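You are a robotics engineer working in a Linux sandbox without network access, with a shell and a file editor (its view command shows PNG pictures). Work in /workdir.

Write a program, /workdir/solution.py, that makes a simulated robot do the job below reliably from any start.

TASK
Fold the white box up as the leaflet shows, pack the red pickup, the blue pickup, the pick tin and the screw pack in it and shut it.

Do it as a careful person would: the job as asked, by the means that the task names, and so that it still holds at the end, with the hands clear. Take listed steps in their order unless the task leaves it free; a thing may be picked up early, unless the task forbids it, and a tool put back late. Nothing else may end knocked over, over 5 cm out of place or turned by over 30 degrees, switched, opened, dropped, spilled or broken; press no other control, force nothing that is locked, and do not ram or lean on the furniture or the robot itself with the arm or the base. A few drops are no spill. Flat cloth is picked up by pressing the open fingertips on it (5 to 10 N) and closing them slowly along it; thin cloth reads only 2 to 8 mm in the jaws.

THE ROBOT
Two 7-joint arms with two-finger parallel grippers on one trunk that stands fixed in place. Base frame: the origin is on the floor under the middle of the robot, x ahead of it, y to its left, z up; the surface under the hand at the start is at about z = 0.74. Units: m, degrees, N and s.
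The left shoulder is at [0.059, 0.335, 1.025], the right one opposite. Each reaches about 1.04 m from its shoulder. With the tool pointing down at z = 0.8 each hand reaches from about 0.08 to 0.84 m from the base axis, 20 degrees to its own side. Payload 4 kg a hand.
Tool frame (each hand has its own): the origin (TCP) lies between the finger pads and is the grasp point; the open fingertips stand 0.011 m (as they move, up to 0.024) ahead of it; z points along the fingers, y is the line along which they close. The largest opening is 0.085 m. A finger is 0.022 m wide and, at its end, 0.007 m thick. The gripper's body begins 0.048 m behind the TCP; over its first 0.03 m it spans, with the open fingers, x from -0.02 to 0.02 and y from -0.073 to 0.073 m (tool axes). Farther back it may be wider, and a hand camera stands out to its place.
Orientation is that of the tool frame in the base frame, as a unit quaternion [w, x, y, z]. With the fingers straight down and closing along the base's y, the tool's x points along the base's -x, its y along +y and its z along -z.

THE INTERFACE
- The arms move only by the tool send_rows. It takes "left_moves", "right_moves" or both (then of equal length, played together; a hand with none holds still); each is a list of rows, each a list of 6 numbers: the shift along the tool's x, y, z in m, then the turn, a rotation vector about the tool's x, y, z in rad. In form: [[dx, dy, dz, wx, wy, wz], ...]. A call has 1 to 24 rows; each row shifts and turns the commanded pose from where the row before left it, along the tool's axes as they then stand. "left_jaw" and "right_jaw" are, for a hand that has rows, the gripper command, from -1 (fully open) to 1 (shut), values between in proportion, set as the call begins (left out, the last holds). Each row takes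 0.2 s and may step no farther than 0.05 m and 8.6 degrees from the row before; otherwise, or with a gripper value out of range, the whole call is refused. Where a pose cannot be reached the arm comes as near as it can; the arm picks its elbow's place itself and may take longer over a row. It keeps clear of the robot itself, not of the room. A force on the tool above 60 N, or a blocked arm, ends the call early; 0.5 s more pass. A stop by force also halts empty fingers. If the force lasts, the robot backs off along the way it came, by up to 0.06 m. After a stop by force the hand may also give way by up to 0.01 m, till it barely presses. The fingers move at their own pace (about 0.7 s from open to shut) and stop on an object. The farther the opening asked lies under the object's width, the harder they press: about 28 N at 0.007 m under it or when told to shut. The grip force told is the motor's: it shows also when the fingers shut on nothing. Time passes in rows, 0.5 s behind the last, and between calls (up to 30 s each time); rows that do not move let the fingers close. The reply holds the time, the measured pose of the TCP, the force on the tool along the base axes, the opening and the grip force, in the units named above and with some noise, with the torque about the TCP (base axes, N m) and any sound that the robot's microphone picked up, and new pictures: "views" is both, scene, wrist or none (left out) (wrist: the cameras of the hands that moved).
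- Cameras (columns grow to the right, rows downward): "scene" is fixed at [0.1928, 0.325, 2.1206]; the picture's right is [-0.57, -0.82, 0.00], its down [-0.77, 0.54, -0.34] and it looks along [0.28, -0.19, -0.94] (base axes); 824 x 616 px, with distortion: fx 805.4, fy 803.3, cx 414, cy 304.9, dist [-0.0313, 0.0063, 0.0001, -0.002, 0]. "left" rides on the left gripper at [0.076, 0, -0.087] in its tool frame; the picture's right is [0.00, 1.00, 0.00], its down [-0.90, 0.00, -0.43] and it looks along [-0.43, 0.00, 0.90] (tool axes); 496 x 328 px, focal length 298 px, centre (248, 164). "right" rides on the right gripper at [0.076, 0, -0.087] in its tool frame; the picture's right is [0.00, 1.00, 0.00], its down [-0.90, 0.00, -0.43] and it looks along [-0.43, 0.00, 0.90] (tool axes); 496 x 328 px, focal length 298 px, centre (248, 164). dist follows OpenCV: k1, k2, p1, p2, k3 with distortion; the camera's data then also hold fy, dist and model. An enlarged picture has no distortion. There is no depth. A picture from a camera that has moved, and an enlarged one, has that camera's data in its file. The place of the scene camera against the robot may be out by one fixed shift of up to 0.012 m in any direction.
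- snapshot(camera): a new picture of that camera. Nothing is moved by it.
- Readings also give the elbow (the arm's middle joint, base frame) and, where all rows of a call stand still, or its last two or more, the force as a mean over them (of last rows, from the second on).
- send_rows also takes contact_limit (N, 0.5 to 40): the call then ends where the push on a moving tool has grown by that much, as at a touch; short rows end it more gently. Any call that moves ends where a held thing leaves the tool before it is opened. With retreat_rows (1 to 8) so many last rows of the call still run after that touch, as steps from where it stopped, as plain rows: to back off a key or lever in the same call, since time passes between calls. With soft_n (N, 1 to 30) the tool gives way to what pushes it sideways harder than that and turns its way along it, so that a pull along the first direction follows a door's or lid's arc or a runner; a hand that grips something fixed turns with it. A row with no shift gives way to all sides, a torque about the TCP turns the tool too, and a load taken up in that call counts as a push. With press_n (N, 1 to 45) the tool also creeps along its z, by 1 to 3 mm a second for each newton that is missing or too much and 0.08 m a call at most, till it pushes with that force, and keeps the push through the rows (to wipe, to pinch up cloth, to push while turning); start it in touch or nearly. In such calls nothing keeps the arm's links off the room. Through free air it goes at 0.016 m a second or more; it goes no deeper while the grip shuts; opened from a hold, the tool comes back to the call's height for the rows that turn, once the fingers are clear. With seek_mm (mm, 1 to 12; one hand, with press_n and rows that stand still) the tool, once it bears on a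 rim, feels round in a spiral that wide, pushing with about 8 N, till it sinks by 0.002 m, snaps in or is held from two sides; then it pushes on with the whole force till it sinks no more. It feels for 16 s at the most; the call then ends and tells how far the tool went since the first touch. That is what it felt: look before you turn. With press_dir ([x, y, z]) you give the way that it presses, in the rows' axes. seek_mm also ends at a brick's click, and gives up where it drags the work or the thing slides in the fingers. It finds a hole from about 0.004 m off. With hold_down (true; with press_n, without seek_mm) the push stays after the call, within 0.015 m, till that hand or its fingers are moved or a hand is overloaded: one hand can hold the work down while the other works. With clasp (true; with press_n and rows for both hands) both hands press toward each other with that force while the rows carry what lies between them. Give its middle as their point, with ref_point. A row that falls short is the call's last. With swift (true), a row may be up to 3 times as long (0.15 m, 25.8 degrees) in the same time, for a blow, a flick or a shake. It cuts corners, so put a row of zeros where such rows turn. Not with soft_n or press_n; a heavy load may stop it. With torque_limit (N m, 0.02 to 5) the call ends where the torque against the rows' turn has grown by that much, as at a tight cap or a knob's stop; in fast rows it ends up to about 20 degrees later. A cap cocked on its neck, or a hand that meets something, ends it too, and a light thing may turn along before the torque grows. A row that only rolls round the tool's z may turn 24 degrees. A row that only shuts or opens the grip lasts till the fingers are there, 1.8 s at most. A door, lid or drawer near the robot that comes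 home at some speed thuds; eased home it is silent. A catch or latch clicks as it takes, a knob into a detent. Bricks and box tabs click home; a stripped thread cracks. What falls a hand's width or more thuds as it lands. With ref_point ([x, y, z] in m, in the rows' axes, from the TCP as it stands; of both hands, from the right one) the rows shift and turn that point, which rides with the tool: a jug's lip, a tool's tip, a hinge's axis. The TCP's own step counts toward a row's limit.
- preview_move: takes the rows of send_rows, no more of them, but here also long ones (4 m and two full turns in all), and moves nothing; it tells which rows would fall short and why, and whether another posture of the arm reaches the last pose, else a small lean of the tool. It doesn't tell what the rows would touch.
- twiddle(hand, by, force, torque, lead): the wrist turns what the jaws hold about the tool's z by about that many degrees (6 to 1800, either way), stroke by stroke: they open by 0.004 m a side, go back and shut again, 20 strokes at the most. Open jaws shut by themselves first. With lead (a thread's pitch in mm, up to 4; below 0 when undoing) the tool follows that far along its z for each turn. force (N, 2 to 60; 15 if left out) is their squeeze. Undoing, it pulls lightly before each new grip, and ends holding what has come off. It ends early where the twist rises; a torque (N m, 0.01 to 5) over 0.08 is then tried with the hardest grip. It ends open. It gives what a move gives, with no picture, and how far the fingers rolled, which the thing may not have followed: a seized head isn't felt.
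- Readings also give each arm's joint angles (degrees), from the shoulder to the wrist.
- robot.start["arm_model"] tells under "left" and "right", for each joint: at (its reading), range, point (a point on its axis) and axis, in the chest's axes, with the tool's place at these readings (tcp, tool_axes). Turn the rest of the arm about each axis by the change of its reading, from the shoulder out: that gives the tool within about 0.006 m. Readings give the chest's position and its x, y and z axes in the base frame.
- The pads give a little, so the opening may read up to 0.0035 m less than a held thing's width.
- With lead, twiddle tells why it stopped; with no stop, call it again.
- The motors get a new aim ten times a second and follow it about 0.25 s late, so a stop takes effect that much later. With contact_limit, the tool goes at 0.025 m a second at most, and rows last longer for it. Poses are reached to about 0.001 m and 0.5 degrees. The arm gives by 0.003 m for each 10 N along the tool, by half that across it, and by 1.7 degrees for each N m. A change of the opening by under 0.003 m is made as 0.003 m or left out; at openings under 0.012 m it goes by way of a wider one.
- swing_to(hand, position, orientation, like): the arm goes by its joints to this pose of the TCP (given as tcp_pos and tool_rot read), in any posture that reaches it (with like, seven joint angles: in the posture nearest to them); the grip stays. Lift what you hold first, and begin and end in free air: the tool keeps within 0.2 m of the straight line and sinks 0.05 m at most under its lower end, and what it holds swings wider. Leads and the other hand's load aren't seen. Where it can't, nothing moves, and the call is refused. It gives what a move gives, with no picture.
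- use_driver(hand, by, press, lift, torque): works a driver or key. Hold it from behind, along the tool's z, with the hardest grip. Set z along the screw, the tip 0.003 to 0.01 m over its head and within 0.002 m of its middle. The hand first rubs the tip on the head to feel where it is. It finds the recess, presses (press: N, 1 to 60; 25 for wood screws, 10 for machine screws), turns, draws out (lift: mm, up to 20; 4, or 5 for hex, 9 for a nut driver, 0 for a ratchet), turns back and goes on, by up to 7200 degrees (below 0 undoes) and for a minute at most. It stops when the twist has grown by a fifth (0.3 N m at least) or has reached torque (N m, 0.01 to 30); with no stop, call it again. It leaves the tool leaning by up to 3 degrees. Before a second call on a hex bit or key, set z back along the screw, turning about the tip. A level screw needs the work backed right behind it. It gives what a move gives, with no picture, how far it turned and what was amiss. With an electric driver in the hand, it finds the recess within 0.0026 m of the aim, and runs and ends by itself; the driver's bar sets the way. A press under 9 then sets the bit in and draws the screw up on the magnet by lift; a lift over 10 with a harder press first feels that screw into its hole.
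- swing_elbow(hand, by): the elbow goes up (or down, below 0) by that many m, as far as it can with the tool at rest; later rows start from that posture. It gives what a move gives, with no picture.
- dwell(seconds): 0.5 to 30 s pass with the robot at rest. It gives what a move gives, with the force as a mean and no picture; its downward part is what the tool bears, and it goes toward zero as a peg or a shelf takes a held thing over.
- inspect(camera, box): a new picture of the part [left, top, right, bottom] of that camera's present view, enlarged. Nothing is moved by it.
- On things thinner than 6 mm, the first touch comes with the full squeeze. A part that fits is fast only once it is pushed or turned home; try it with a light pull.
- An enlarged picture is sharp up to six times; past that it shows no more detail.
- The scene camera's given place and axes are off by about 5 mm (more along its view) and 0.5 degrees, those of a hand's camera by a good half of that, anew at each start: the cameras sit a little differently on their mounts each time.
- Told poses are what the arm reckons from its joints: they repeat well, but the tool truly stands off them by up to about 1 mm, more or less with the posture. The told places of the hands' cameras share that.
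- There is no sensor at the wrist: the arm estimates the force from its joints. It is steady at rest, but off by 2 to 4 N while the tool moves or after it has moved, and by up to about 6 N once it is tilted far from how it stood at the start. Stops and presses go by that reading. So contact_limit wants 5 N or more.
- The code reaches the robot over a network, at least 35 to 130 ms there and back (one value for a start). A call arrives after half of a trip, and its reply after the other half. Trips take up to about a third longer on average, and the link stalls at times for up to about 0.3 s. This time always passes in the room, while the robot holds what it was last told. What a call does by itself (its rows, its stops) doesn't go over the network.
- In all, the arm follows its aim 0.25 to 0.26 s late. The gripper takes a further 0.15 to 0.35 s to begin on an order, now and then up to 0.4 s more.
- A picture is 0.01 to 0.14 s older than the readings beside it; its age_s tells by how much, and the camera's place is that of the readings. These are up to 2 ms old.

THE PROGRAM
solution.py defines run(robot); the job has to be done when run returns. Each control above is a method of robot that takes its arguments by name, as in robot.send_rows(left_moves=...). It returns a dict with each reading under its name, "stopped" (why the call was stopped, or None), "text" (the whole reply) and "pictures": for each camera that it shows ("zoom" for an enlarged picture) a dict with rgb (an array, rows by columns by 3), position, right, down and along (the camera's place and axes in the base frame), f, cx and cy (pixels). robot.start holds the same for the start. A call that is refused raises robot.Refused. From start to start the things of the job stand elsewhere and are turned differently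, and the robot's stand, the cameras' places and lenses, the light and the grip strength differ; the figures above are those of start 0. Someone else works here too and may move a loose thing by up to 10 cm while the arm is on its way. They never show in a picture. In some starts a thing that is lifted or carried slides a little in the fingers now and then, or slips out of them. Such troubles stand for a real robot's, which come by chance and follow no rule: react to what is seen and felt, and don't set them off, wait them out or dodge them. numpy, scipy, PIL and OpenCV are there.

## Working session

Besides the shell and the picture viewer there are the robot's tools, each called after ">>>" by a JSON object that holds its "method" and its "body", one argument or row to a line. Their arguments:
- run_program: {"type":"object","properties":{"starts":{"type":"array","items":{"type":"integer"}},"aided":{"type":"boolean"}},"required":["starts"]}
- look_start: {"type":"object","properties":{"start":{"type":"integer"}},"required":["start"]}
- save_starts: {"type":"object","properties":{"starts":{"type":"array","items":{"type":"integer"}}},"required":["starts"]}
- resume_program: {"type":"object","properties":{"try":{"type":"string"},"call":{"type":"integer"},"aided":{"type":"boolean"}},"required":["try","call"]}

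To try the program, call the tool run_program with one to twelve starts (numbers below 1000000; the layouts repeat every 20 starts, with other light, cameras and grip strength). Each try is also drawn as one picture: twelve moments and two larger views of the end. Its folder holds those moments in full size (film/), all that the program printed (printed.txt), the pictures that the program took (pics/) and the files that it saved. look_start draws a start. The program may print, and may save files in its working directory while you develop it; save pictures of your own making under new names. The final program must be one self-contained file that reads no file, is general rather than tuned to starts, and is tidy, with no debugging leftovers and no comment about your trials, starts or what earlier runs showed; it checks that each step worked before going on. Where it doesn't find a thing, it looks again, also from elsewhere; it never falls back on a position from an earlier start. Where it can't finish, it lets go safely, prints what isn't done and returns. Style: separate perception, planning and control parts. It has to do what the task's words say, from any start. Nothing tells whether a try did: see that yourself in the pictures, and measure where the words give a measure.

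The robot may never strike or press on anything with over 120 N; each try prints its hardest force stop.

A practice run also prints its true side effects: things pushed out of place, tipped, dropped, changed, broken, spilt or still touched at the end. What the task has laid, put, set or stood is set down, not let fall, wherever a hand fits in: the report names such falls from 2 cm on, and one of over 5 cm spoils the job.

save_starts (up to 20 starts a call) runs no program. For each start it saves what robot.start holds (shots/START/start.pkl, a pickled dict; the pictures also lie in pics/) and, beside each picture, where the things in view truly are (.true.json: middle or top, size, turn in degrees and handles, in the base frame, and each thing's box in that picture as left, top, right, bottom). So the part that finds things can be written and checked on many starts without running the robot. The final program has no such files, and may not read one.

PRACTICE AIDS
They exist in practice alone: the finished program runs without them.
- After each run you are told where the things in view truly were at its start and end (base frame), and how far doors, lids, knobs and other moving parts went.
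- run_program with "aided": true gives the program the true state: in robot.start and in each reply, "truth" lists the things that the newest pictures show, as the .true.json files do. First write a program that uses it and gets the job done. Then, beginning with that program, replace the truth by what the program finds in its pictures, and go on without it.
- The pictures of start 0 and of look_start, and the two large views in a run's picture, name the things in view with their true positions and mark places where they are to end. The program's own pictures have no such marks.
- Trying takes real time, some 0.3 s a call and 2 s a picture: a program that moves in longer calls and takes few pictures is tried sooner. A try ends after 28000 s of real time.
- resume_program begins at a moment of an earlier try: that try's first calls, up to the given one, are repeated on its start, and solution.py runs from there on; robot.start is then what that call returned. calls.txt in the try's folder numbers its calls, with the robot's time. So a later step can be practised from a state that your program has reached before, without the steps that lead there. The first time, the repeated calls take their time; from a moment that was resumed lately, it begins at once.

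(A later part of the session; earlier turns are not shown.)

```bash
cd /workdir; sed -n 1,330p src/p4_job.py
```

```text
# --------------------------------------------------------------------------------------------
# Control: the job, step by step
# --------------------------------------------------------------------------------------------

SHUT = 0.0
ATTEMPTS = 3
PICK_ATTEMPTS = 5
OVER_WALLS = 68.0   # the height at which things are carried into the box
PLAY = 5.5          # a thing may lie so far off its place in the box
CREASE_TIME = 5.0   # a fold keeps more of its angle when it is held for a few seconds
SIDE_RISE = {'near': 9.0, 'far': 0.0}   # an arm that pushes outward sinks as it gives; one that pulls, rises
LOOK_SPIN = {'left': 180, 'right': -90}
SIDES = ('near_side', 'far_side')
FRONT_EARS = ('near_front_ear', 'far_front_ear')
BACK_EARS = ('far_back_ear', 'near_back_ear')
DOUBLED_FRONT = dict(front=90, top=80, inner=100, near_side=89, far_side=89, near_front_ear=90, far_front_ear=90)
PARKED = {'left': tool((-20, 220, 260), attitude(180)), 'right': tool((-30, -230, 180), attitude(-90))}
SURVEY_STATIONS = (   # for the left and the right camera: the point looked at, distance, spin and tilt
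    (((400, 290, 0), 450, 180, 0), ((400, -130, 0), 450, -180, 0)),
    (((500, 260, 0), 480, 90, 0), ((500, 20, 0), 480, -90, -20)),
    (((560, 300, 0), 480, 0, 22), ((560, 0, 0), 480, 0, 22)))

Step = namedtuple('Step', 'name action hinges')


class Job:
    def __init__(self, robot):
        self.robot = robot
        self.arms = Arms(robot)
        self.cameras = {hand: Camera(robot.start['pictures'][hand]['rgb']) for hand in HANDS}
        self.bench = None
        self.carton = None
        self.items = {}     # the things still on the bench, with their poses

    def steps(self):
        return [
            Step('find the box and the things', self.survey, ()),
            Step('lay the blank out with room around it', self.make_room, ()),
            Step('fold the sides up', self.fold_sides, SIDES),
            Step('fold the front ears in', self.fold_front_ears, FRONT_EARS),
            Step('raise the front wall and lock the inner wall', self.fold_front, ('front', 'top', 'inner')),
            Step('fold the back ears in', self.fold_back_ears, BACK_EARS),
            Step('raise the back wall and fold the wings and the tuck flap', self.fold_lid, ('back', *PINCHES)),
            Step('pack the things', self.pack, ('back',)),
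            Step('shut the lid', self.shut, ('back', 'lid', *PINCHES)),
        ]

    # Looking

    def view(self, hand):
        self.arms.wait(0.5)
        picture = self.robot.snapshot(camera=hand)['pictures'][hand]
        return View(self.cameras[hand], picture, self.arms.reading)

    def look(self, hand, target, distance, spin=None, tilt=0, height=200, others=None):
        goal = look_pose(target, distance, LOOK_SPIN[hand] if spin is None else spin, tilt)
        self.arms.travel({hand: goal, **(others or {})}, height, {hand: FULL_OPENING})
        return self.view(hand)

    def measure(self, hand, hinges=(), target=(0, 40, 0), distance=370, height=110, others=None):
        """Look at the box, from farther off if need be, and update its pose and these hinges' angles."""
        for farther, spin in ((0, 0), (70, 25), (110, -25)):
            view = self.look(hand, target, distance + farther, LOOK_SPIN[hand] + spin, height=height, others=others)
            if self.fit([view], hinges):
                self.arms.frame = self.carton.frame
                return view
        raise Trouble('the box cannot be made out')

    def fit(self, views, hinges):
        return fit_carton(self.carton, views, hinges)

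    @staticmethod
    def achieve(action, done, failure, attempts=ATTEMPTS):
        """Do something till it is done, a few times at most."""
        for attempt in range(attempts):
            if not done():
                action(attempt)
        if not done():
            raise Trouble(failure)

    def angle(self, name):
        return self.carton.angles[name]

    def survey(self):
        arms = self.arms
        arms.frame = np.eye(4)
        views = [self.view(hand) for hand in HANDS]
        arms.unwind('left', look_pose((520, 240, 0), 470, 0, 22))
        arms.unwind('right', look_pose((590, -150, 0), 490, 0, 28))
        views += [self.view(hand) for hand in HANDS]
        for left, right in SURVEY_STATIONS:
            arms.travel({'left': look_pose(*left), 'right': look_pose(*right)}, 280)
            views += [self.view(hand) for hand in HANDS]
            blank = find_blank(views[-6:])
            if blank is not None:
                break
        else:
            raise Trouble('the blank is not to be seen')
        self.carton = Carton(blank)
        arms.frame = level_pose(*apply(blank, (0, 60, 0))[:2], 0)
        views.append(self.look('left', (0, 0, 0), 380, 90, height=250, others={'right': look_pose((0, -380, 0), 400, -180)}))
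        views.append(self.view('right'))
        views.append(self.look('right', (-20, -150, 0), 380, -90, height=250, others={'left': look_pose((-20, 150, 0), 400, 180)}))
        views.append(self.view('left'))
        self.calibrate(views)
        for name in ITEMS:
            sightings = [frame for frame in (find_item(view, name) for view in views) if frame is not None]
            self.items[name] = sightings[-1] if sightings else self.search(name)
        self.bench = Bench(views, self.carton.frame, self.items)

    def calibrate(self, views):
        calibrate_cameras(self.carton, views)

    def search(self, name, near=None):
        """Look for a thing from several places, first around where it is expected."""
        self.arms.frame = np.eye(4)
        stations = [((x, y, 0), 420, -40, tilt) for x, y, tilt in
                    ((480, -120, 10), (700, -120, 30), (380, -250, 0), (540, 60, 25), (650, -300, 30))]
        if near is not None:
            tilt = np.clip((near[0] - 400) / 12, 0, 30)
            stations[:0] = [(near, 300, -20, tilt + 10), (near, 340, -70, tilt)]
        for station in stations:
            view = self.look('right', *station, height=200)
            frame = find_item(view, name)
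            if frame is not None:
                closer = find_item(view, name, frame[:3, 3], 80)
                return frame if closer is None else closer
        raise Trouble(f'the {name} is not to be seen')

    # Making room

    def make_room(self):
        site, in_way = choose_folding_site(self.bench, self.carton.frame, self.items)
        self.arms.frame = self.carton.frame
        if in_way:
            self.arms.travel({'left': PARKED['left']}, 200)
        for name in in_way:
            tray = apply(site @ shift(y=-70), TRAY_RIM)
            self.put_aside(name, [swept_by_blank(self.carton.frame, site), tray])
        self.arms.frame = site
        self.measure('left', others={'right': PARKED['right']}, height=180)

        def arrived():
            way, swing = difference(site, self.carton.frame)
            return norm(way) < 7 and np.degrees(norm(swing)) < 2.5

        self.achieve(lambda attempt: self.drag_blank(site, min(5 + 2 * attempt, 9)), arrived, 'the blank does not slide', 5)

    def drag_blank(self, site, depth):
        """Press on both ends of the blank and slide it."""
        arms, start = self.arms, self.carton.frame
        arms.frame = np.eye(4)
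        arms.travel({hand: drag_pose(hand, start, 10) for hand in HANDS}, 90, dict.fromkeys(HANDS, SHUT))
        arms.move({hand: drag_pose(hand, start, -depth) for hand in HANDS}, step=4)
        arms.move({hand: [drag_pose(hand, frame, -depth) for frame in slide_path(start, site)] for hand in HANDS}, step=8)
        arms.move({hand: drag_pose(hand, site, 15) for hand in HANDS}, step=5)
        self.carton.frame = arms.frame = site
        self.measure('left', others={'right': shift(z=100) @ inv(site) @ drag_pose('right', site, 0)})

    # Leaflet steps 2 to 5

    def fold_sides(self):
        for end, worker in (('near', 'right'), ('far', 'left')):
            name = f'{end}_side'
            self.achieve(lambda attempt: self.fold_side(end, worker, 17 + 3 * attempt),
                         lambda: self.angle(name) > 62, f'the {end} side does not stay up')

    def fold_side(self, end, worker, squeeze):
        arms, sign, holder = self.arms, ENDS[end], OTHER[worker]
        spot = (-sign * 38, -sign * 22)
        edge = SIDE_HINGE + SIDE_HEIGHT + HALF_FINGER - 1
        arms.travel({worker: side_finger(sign, edge + 7, 8), holder: hold_pose(holder, spot, 8)}, 110, dict.fromkeys(HANDS, SHUT))
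        z = arms.touch_down(worker, 14)
        z = 0 if z is None else z
        arms.press_down(holder, hold_pose(holder, spot), 36)
        if self.angle(f'{end}_side') < 12:
            held = arms.aim(holder)
            lifted = z + SIDE_RISE[end]
            arms.move({worker: [side_arc(sign, edge, *stage) for stage in ((z, 0, 0), (z, 0, 8), (lifted, 0, squeeze))],
                       holder: [shift(x=sign * brace) @ held for brace in (0, 4, 8)]}, step=3)
            edge = sign * arms.tip(worker)[0]
            arms.move({worker: [side_arc(sign, edge, lifted, angle, squeeze) for angle in (*range(5, 41, 5), *[40] * 8)]}, step=3)
            arms.move({worker: [side_arc(sign, edge, z, 40, -6), side_finger(sign, edge + 6, z + 25),
                                side_finger(sign, edge + 6, z + 2)], holder: held}, step=10)
        arms.move({worker: side_sweep(sign, z, range(15, 46, 10))}, step=5)
        arms.move({worker: side_sweep(sign, z, range(57, 148, 10))}, step=7)
        arms.wait(CREASE_TIME)
        arms.move({worker: side_sweep(sign, z, (120, 100)) + [side_finger(sign, 118, 38), side_finger(sign, 118, 70)]}, step=10)
        arms.lift_off(holder)
        self.carton.angles[f'{end}_side'] = 78
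        self.measure('left', SIDES, others={'right': tool((-35, -150, 110), HOLD_ATTITUDE['right'])})

    def hold_floor(self):
        if self.arms.tip('left')[2] > 20:
            self.arms.travel({'left': hold_pose('left', (0, 50), 8)}, 110, {'left': SHUT})
        self.arms.press_down('left', hold_pose('left', (0, 50)), 30)

    def fold_front_ears(self):
        self.hold_floor()
        self.fold_ears(FRONT_EARS, 'right', 140, (0, -40, 0))

    def fold_ears(self, names, hand, overfold, target):
        def action(attempt):
            for name in names:
                if self.angle(name) < 66:
                    self.fold_ear(name, hand, overfold + 6 * attempt)
            self.measure(hand, names + SIDES, target, 330)

        self.achieve(action, lambda: min(map(self.angle, names)) >= 66, 'an ear does not stay folded in')

    def fold_ear(self, name, hand, overfold):
        end = name.split('_')[0]
        rotation = attitude(0, 20, -120) if hand == 'right' else attitude(180, 20, 90 + 30 * ENDS[end])
        side = min(self.angle(f'{end}_side') + 2, 90)
        self.arms.travel({hand: ear_finger(name, side, -5, rotation, 5)}, 75, {hand: SHUT})
        self.arms.move({hand: [ear_finger(name, side, angle, rotation) for angle in np.linspace(0, overfold, 15)]}, step=8)
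        self.arms.wait(CREASE_TIME)
        back = [ear_finger(name, side, angle, rotation) for angle in np.linspace(overfold - 15, 65, 5)]
        self.arms.move({hand: back + [shift(z=40) @ back[-1]]}, step=12)
        self.carton.angles[name] = 82

    def fold_front(self):
        arms = self.arms
        if not self.tabs_clicked():
            self.achieve(self.raise_front, lambda: self.angle('front') > 30, 'the front wall does not rise')
            self.roll_inner_wall()
            self.carton.angles.update(DOUBLED_FRONT)
            for attempt in range(ATTEMPTS + 1):
                if not self.tabs_clicked() and self.pinch_front(ROLL_PINCHES[2 * (attempt > 0):]):
                    self.press_tabs_home()
            arms.grip('right', 40)
            arms.move({'right': roller(-53, 80, 40)}, step=20)
            arms.lift_off('left')
        self.measure('left', ('front',), others={'right': backed_off(TRAY_GRIP, 110)})
        if not self.tabs_clicked():
            raise Trouble('the tabs do not click home')

    def tabs_clicked(self):
        return self.arms.clicks >= 2

    def raise_front(self, attempt):
        arms = self.arms
        arms.travel({'right': front_arc(7, 0, -5.5)}, 90, {'right': SHUT})
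        z = arms.touch_down('right', 13)
        z = 0.5 if z is None else z + 0.3
        self.hold_floor()
        more = 1.5 + 2 * attempt
        arms.move({'right': [front_arc(z, 0, -5.5), front_arc(z, 0, 8 + more)]}, step=3)
        stages = ((5, 9), (10, 9), (15, 9), (20, 9), (25, 12), (30, 16), *[(35, 20)] * 9)
        arms.move({'right': [front_arc(z, angle, squeeze + more) for angle, squeeze in stages]}, step=4)
        arms.move({'right': [front_arc(z, 35, -10), front_finger(-195, 40, 20), front_finger(-190, 15, 35)]}, step=10)
        arms.move({'right': [front_sweep(9, 35, 95), front_sweep(9, 35)]}, step=5)
        arms.move({'right': [front_sweep(angle, np.interp(angle, (20, 100), (35, 20))) for angle in np.linspace(15, 107, 24)]}, step=7)
        arms.wait(4)
        arms.move({'right': [front_sweep(angle, 25) for angle in range(100, 49, -10)] + [front_finger(-175, 80, 25)]}, step=20)
        self.carton.angles.update(front=45, top=26, inner=5)
        self.measure('right', ('front', 'top'), (0, -60, 0), 340, height=130)

    def roll_inner_wall(self):
        arms, path = self.arms, roll_path()
        self.hold_floor()
        arms.travel({'right': roller(-160, 80, ROLL_OPENING, 25)}, 130, {'right': ROLL_OPENING})
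        arms.move({'right': [roller(-140, 76, ROLL_OPENING, 25)] + path[:3]}, step=6)
        arms.move({'right': path[3:]}, step=4)

    def pinch_front(self, stages):
        """Squeeze the inner wall against the front wall; True if it lies flat on it."""
        for opening, z, lean in stages:
            self.arms.move({'right': [roll_pinch(opening, z, lean)] * 3}, step=4, openings={'right': opening})
        return self.arms.width('right') < 11.5

    def press_tabs_home(self):
        """The pinching hand pushes down, and the other presses on the wall's top till the tabs click."""
        arms = self.arms
        arms.move({'right': roll_pinch(SHUT, 7, 0)}, step=3)
        if not self.tabs_clicked():
            y = arms.tip('right')[1] + 2.5
            aside = ridge_presser(y + 80, 80)
            arms.lift_off('left')
            arms.move({'left': [aside, ridge_presser(y, 62)]}, step=25)
            for z in range(42, 9, -4):
                if not self.tabs_clicked() and arms.force('left')[2] < 46:
                    arms.move({'left': ridge_presser(y, z)}, step=3)
            arms.move({'left': [ridge_presser(y, 66), aside]}, step=15)
        arms.move({'right': roll_pinch(SHUT, 25, 0)}, step=6)

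    # Leaflet steps 6 to 8

    def grip_tray(self):
        arms = self.arms
        if arms.tip('right')[2] > 40:
            arms.travel({'right': backed_off(TRAY_GRIP, 80)}, 100, {'right': 30})
            arms.move({'right': TRAY_GRIP}, step=20)
            arms.grip('right', SHUT)
        if not 1 < arms.width('right') < 6:
            raise Trouble('the right hand has no hold on the tray')

    def fold_back_ears(self):
        arms = self.arms
        self.grip_tray()
        site = choose_packing_site(self.bench, self.carton.frame, self.items)
        arms.move({'right': inv(arms.frame) @ site @ TRAY_GRIP}, step=10)
        self.carton.frame = arms.frame = site
        self.measure('left')
        self.fold_ears(BACK_EARS, 'left', 150, (0, 70, 0))

    def fold_lid(self):
        self.grip_tray()
        for name in PINCHES:
            self.achieve(lambda attempt: self.fold_lid_part(name, 4 * attempt),
                         lambda: self.angle(name) > 42 and self.angle('back') > 26, f'the {name} does not stay folded')
        self.arms.grip('right', 25)
        self.arms.withdraw('right', 70)

    def fold_lid_part(self, name, more):
        arms = self.arms
        pinch = self.pinch_lid(name)
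        if self.angle('back') < 26:
            arms.move({'left': folded('back', back=90) @ pinch}, step=10)
            arms.wait(3)
        if name == 'flap':
            stages = [(80 - angle * 35 / 108, angle) for angle in np.linspace(0, 108 + more, 19)]
            release = [(45, angle) for angle in range(108, 59, -8)]
        else:
            stages = [(86, angle) for angle in np.linspace(0, 104 + more, 14)]
            release = [(86 - (104 - angle) / 2, angle) for angle in range(104, 55, -8)]
        arms.move({'left': [folded(name, back=back, **{name: angle}) @ pinch for back, angle in stages]}, step=15)
        arms.wait(3)
        arms.move({'left': [folded(name, back=back, **{name: angle}) @ pinch for back, angle in release]}, step=15)
```

```bash
cd /workdir; sed -n 330,600p src/p4_job.py; cat mk; cat tools/fititems.py; cat tools/vw.py; cat tools/ed.py
```

```text
        arms.move({'left': [folded(name, back=back, **{name: angle}) @ pinch for back, angle in release]}, step=15)
        arms.grip('left', 30)
        arms.withdraw('left', 60)
        self.carton.angles.update({'back': 38, name: 57})
        self.measure('left', ('back', name), (0, 120, 0), 430, height=230)

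    def pinch_lid(self, name):
        """Scoop the lid up by the top edge of one of its flaps and pinch that; returns the pinch."""
        arms = self.arms
        tilt = 10 if self.angle('back') < 15 else 0
        start = self.angle('back') - (3 if tilt else 8)
        grip = arms.aim('right')
        if tilt:
            arms.move({'right': [tray_tilt(start, share * tilt) @ grip for share in (0.25, 0.5, 0.75, 1)]}, step=5)
        behind = scoop_pose(name, start, tilt, 12)
        arms.travel({'left': backed_off(behind, 50)}, 190, {'left': SCOOP_OPENING})
        arms.move({'left': behind}, step=25)
        rise = np.linspace(start, 70, int((70 - start) / 6) + 2)
        arms.move({'left': [scoop_pose(name, back, tilt) for back in rise] + [folded('back', back=79) @ pinch_pose(name)],
                   'right': [tray_tilt(back, tilt) @ grip for back in rise]}, step=20)
        arms.grip('left', SHUT)
        if not 1 < arms.width('left') < 6:
            raise Trouble('the left hand has no hold on the lid')
        return pinch_pose(name)

    # Packing

    def obstacles(self, but):
        """Distance maps of all that the fingers must keep off, each with its height."""
        maps = [(self.bench.room, 40), (self.bench.headroom, 280)]
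        maps += [(item_distance(name, frame), 30) for name, frame in self.items.items() if name != but]
        if self.angle('front') > 45:
            for outline, height in ((patch(-88, 88, -78, 78), 60), (patch(-110, 110, 78, 250), 200)):
                maps.append((BENCH.distance(BENCH.drawn([apply(self.carton.frame, raised(outline))])), height))
        return maps

    def sight(self, name):
        """Find a thing afresh, and end with the right hand over it."""
        arms = self.arms
        arms.frame = np.eye(4)
        seen_from_afar = False
        for _ in range(4):
            grasp = choose_grasp(name, self.items[name], self.obstacles(name))
            arms.travel({'right': backed_off(grasp_pose(name, grasp, grasp.item), 75)}, 90, {'right': FULL_OPENING})
            expected = self.items[name][:3, 3]
            seen = find_item(self.view('right'), name, expected)
            if seen is None and seen_from_afar:
                return
            seen_from_afar = seen is None
            self.items[name] = self.search(name, expected) if seen is None else seen
            if seen is not None and norm(seen[:3, 3] - expected) < 15:
                return
        raise Trouble(f'the {name} is not where it was seen')

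    def pick(self, name):
        """Take a thing off the bench with the right hand; True if it is held."""
        self.sight(name)
        return self.lift(name, choose_grasp(name, self.items[name], self.obstacles(name)), 30)

    def lift(self, name, grasp, height):
        """Come over a thing at that height, grip it and raise it; True if it is held."""
        arms = self.arms
        arms.frame = np.eye(4)
        target = grasp_pose(name, grasp, grasp.item)
        arms.travel({'right': backed_off(target, height)}, height, {'right': grasp.opening})
        if not arms.move({'right': target}, step=5, touch=8):
            arms.grip('right', ITEMS[name].width - 5)
            arms.nudge('right', z=32, step=10)
            if self.holding():
                arms.load = name, grasp
                return True
        arms.grip('right', grasp.opening)
        arms.withdraw('right', 50)
        return False

    def holding(self):
        return self.arms.squeeze('right') > 4

    def carry(self, target, height):
        """Take the held thing to `target` at that height and set it down; True if it got there."""
        arms = self.arms
        name, grasp = arms.load
        place = grasp_pose(name, grasp, target, roll=False)
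        with suppress(Slip):
            arms.travel({'right': shift(z=height - target[2, 3]) @ place}, height)
            if self.holding():
                arms.move({'right': shift(z=25) @ place}, step=15)
                arms.move({'right': place}, step=5, touch=7)
        arrived = self.holding()
        arms.load = None
        if name in self.items:
            self.items[name] = target if arrived else level_pose(*arms.tip('right')[:2], yaw_of(grasp.item))
        arms.grip('right', ITEMS[name].width + 6)
        arms.nudge('right', z=max(20, 95 - arms.tip('right')[2]), step=20)
        return arrived

    def put_aside(self, name, keep_clear):
        for _ in range(PICK_ATTEMPTS):
            if self.pick(name):
                spot = choose_parking(self.bench, *self.arms.load, self.items, keep_clear)
                if self.carry(spot, 40):
                    return
        raise Trouble(f'the {name} cannot be moved aside')

    def pack(self):
        self.measure('left', ('back',), (0, 100, 0), 430, height=230, others={'right': PARKED['right']})
        self.arms.travel({'left': PARKED['left']}, 250)
        for name in ITEMS:
            self.achieve(lambda attempt: self.pack_item(name), lambda: name not in self.items,
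                         f'the {name} is not in the box', PICK_ATTEMPTS)

    def pack_item(self, name):
        grasp = choose_grasp(name, self.items[name], self.obstacles(name))
        if not np.allclose(grasp.rotation, DOWN):
            self.put_aside(name, [apply(self.carton.frame, np.r_[TRAY_RIM * 1.3, LID_RIM])])
        if self.pick(name) and self.stow(name):
            del self.items[name]

    def stow(self, name):
        """Set the held thing down in the box, and again if it lies off its place; True if it is in the box."""
        self.carry(place_in_box(name, self.carton.frame), OVER_WALLS)
        inside, frame = self.look_into_box(name)
        for _ in range(ATTEMPTS - 1):
            if frame is None or misplacement(name, frame, self.carton.frame) < PLAY:
                break
            if self.lift(name, grasp_in_box(name, frame, self.carton.frame), OVER_WALLS):
                self.carry(place_in_box(name, self.carton.frame), OVER_WALLS)
            inside, frame = self.look_into_box(name)
        return inside

    def look_into_box(self, name):
        """Whether a thing shows in the box, and its pose if that can be made out from some side."""
        self.arms.frame = self.carton.frame
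        inside = False
        for target in ((0, -10, 0), (-50, 30, 0), (60, -60, 0)):
            view = self.measure('right', (), target, 300)
            inside |= shows_in_box(view, name, self.carton.frame)
            frame = find_item(view, name, self.carton.frame[:3, 3], 100) if inside else None
            if frame is not None:
                break
        return inside, frame

    # Leaflet step 9

    def shut(self):
        self.achieve(self.lower_lid, lambda: self.lid_swing() > 175 and min(map(self.angle, PINCHES)) > 45,
                     'the lid does not stay shut')

    def lid_swing(self):
        return self.angle('back') + self.angle('lid')

    def lower_lid(self, attempt):
        if self.lid_swing() < 140:
            self.lead_wings_in()
        if self.lid_swing() > 140:
            if self.lid_swing() < 165:
                self.tuck_flap()
            self.press_lid(181 + 2 * attempt)

    def lead_wings_in(self):
        arms = self.arms
        start = self.angle('back') - 12
        arms.travel({'left': shift(z=70) @ lid_raiser(start, 12), 'right': front_stop(-86)}, 190, {'left': LID_OPENING, 'right': SHUT})
        arms.move({'left': lid_raiser(start, 12), 'right': front_stop(-78.5)}, step=20)
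        arms.move({'left': [lid_raiser(swing) for swing in (*np.linspace(start, 90, 14), 95, 102, 110, 116)]}, step=20)
        arms.move({'left': lid_clasp(116, 112), 'right': shift(-20, -32, 38) @ front_stop(-78.5)}, step=20)
        arms.move({'right': [tool((-130, -80, 110), attitude(-45, 25, -120)), wing_finger(116, 114)]})
        arms.move({'left': lid_clasp(116, 78), 'right': wing_finger(116, 79)}, step=5)
        lowering = range(120, 157, 4)
        arms.move({'left': [lid_clasp(swing, 78) for swing in lowering], 'right': [wing_finger(swing, 79) for swing in lowering]}, step=8)
        arms.move({'left': lid_clasp(156, 95), 'right': wing_finger(156, 95)}, step=5)
        arms.move({'left': lid_clasp(131, 100), 'right': shift(z=80) @ wing_finger(156, 110)})
        self.carton.angles.update(back=90, lid=65, near_wing=90, far_wing=90)
        self.measure('right', ('back', 'lid', *PINCHES), (0, -30, 0), 350, height=170, others={'left': back_stop(130, 120)})

    def tuck_flap(self):
        arms = self.arms
        arms.travel({'left': back_stop(90), 'right': backed_off(tucker(155, 50), 20)}, 150, {'left': SHUT, 'right': TUCK_OPENING})
        arms.move({'left': back_stop(77.5), 'right': tucker(155, 50)}, step=10)
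        arms.move({'right': [tucker(155, flap) for flap in np.linspace(60, TUCK_ANGLE, 8)]}, step=5)
        arms.move({'right': [tucker(swing, TUCK_ANGLE) for swing in (160, 164, 168)]}, step=4)
        arms.move({'right': [backed_off(tucker(168, 95), distance) for distance in (6, 40)]}, step=10)

    def press_lid(self, swing):
        arms = self.arms
        arms.travel({'right': lid_presser(168, 25)}, 100, {'right': SHUT})
        arms.move({'right': [lid_presser(angle) for angle in (168, 174, 178, swing)]}, step=4)
        arms.wait(2)
        arms.move({'right': lid_presser(swing, 80), 'left': back_stop(130, 120)}, step=20)
        self.carton.angles.update(back=88, lid=92, near_wing=88, far_wing=88, flap=87)
        hinges = ('lid', *PINCHES)
        above = self.measure('right', hinges, (0, -30, 0), 330, height=150, others={'left': PARKED['left']})
        self.fit([above, self.look('right', (0, -40, 30), 300, tilt=-35, height=150)], hinges)

    # When a step goes wrong

    def let_go(self):
        """Put back what is carried, open the fingers, and take both hands up and away."""
        arms = self.arms
        arms.frame = np.eye(4)
        if arms.load:
            with suppress(Trouble, self.robot.Refused):
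                self.carry(arms.load[1].item, OVER_WALLS)
            arms.load = None
        for hand in sorted(HANDS, key=lambda hand: -arms.tip(hand)[2]):
            with suppress(Trouble, self.robot.Refused):
                if arms.width(hand) > 1:
                    arms.grip(hand, min(arms.width(hand) + 20, FULL_OPENING))
                if arms.tip(hand)[2] < 180:
                    arms.withdraw(hand, 50)
                    arms.nudge(hand, z=max(0, 200 - arms.tip(hand)[2]), step=25)

    def take_stock(self, hinges):
        self.arms.frame = self.carton.frame
        self.measure('left', hinges, distance=430, height=230, others={'right': PARKED['right']})

    def perform(self, step):
        """Do a step; if it goes wrong, look how the box stands and try again."""
        for attempt in range(ATTEMPTS):
            try:
                if attempt and self.bench is not None:
                    self.take_stock(step.hinges)
                return step.action()
            except (Trouble, self.robot.Refused) as trouble:
                print(f'Trouble while trying to {step.name}: {trouble}.')
                self.let_go()
        raise Trouble(f'the robot could not {step.name}')


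def run(robot):
    job = Job(robot)
    steps = job.steps()
    for index, step in enumerate(steps):
        try:
            job.perform(step)
        except Trouble as trouble:
            print(f'Stopped: {trouble}. Not done:', '; '.join(step.name for step in steps[index:]))
            return
    print('The box is folded, packed and shut.')
#!/usr/bin/env python3
"""mk [truth] [last=N] [from=RUN:STEP] [at=RUN:CALL exp=FILE] [final]"""
import sys,glob,pickle,zlib,base64,py_compile,os
os.chdir('/workdir'); a=dict((x.split('=')+[1])[:2] for x in sys.argv[1:])
s=''.join(open(f).read() for f in sorted(glob.glob('src/p*.py')))
def rundir(r):
    r,_,k=r.partition('.'); return sorted(glob.glob(f'runs/{r}_start{k or "*"}'))[0]
if 'final' not in a:
    first,res,n0=0,'None',0
    if 'from' in a or 'at' in a:
        r,first=a.get('from',a.get('at')).split(':'); d=rundir(r)
        if 'at' in a:
            n0=int(first); first,dyn=pickle.load(open(f'{d}/calls.pkl','rb'))[n0]; _,st=pickle.load(open(f'{d}/state{first}.pkl','rb')); st=st[:2]+pickle.loads(dyn)
        else: n0,st=pickle.load(open(f'{d}/state{first}.pkl','rb'))
        print('resume',os.path.basename(d),'call',n0)
        res=f"__import__('pickle').loads(__import__('zlib').decompress(__import__('base64').b64decode({base64.b64encode(zlib.compress(pickle.dumps(st)))!r})))"
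    s+=f"\nTRUTH={'truth' in a}; FIRST={first}; LAST={a.get('last',99)}; N0={n0}; EXPERIMENT=None\nRESUME={res}\n"+open('src/aid.py').read()
    if 'exp' in a: s+='\n'+open(a['exp']).read()+'\nEXPERIMENT=experiment\n'
open('solution.py','w').write(s); py_compile.compile('solution.py',doraise=True)
exec(open('/workdir/tools/vw.py').read())
import time
for run in sys.argv[1:]:
    R=records(run); out=[]
    for name in ITEMS:
        V=[mkview(r) for r in R[:14] if name in r['truth'] and 'survey' in r['tag']]
        t=V[-1].d['truth'][name]; c=np.array(t['centre'])*1000-(0,0,740)
        for v in V: v.camera.mount=[r for r in R if r['hand']==v.d['hand']][-1]['mount']
        V=sorted(V,key=lambda v:norm(v.eye()[:3,3]-c))[:4]; t0=time.time(); it=fit_item(V,name,c+(20,-10,0))
        out.append('NONE' if it is None else f"{np.round(it.middle-c).astype(int).tolist()} {wrapped(yaw_of(it.frame)-t['yaw'],180)*(not it.kind.round):.0f}"+('' if it.stands_upright() else f' TILT{np.degrees(np.arccos(it.frame[2,2])):.0f} {it.size}'))
    print(run,' | '.join(out),f'{time.time()-t0:.1f}s')
"""helpers for offline work on saved views"""
import glob,pickle,sys,cv2,numpy as np
exec(''.join(open(f).read() for f in sorted(glob.glob('/workdir/src/p*.py'))))
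np.set_printoptions(suppress=True,linewidth=200,precision=1)
def rundir(r):
    r,_,k=r.partition('.'); return sorted(glob.glob(f'/workdir/runs/{r}_start{k or "*"}'))[0]
def records(r):
    out=[]
    with open(rundir(r)+'/views.pkl','rb') as f:
        while True:
            try: d=pickle.load(f)
            except EOFError: return out
            d['picture']['rgb']=cv2.imdecode(d['picture']['rgb'],1); out.append(d)
def mkview(d,cam=None):
    if cam is None:
        cam=Camera.__new__(Camera); cam.mount=d['mount']; cam.wood=d['wood']
    v=View(cam,d['picture'],d['reading']); v.d=d; return v
def sheet(ims,cols,path='/tmp/a.jpg'):
    ims=list(ims); ims+=[np.zeros_like(ims[0])]*(-len(ims)%cols)
    cv2.imwrite(path,np.vstack([np.hstack(ims[i:i+cols]) for i in range(0,len(ims),cols)])[...,::-1],[1,88])
import os
os.chdir('/workdir')
M,V,P,C,J,A=[f'src/{x}.py' for x in('p0_models','p1_perception','p2_planning','p3_control','p4_job','aid')]
def sub(p,a,b,n=1):
    s=open(p).read(); assert s.count(a)>=1,(p,a); assert n is None or s.count(a)==n,(p,a,s.count(a)); open(p,'w').write(s.replace(a,b))
def cut(p,a,b,new):
    s=open(p).read(); i=s.index(a); j=s.index(b,i); open(p,'w').write(s[:i]+new+s[j:])
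```

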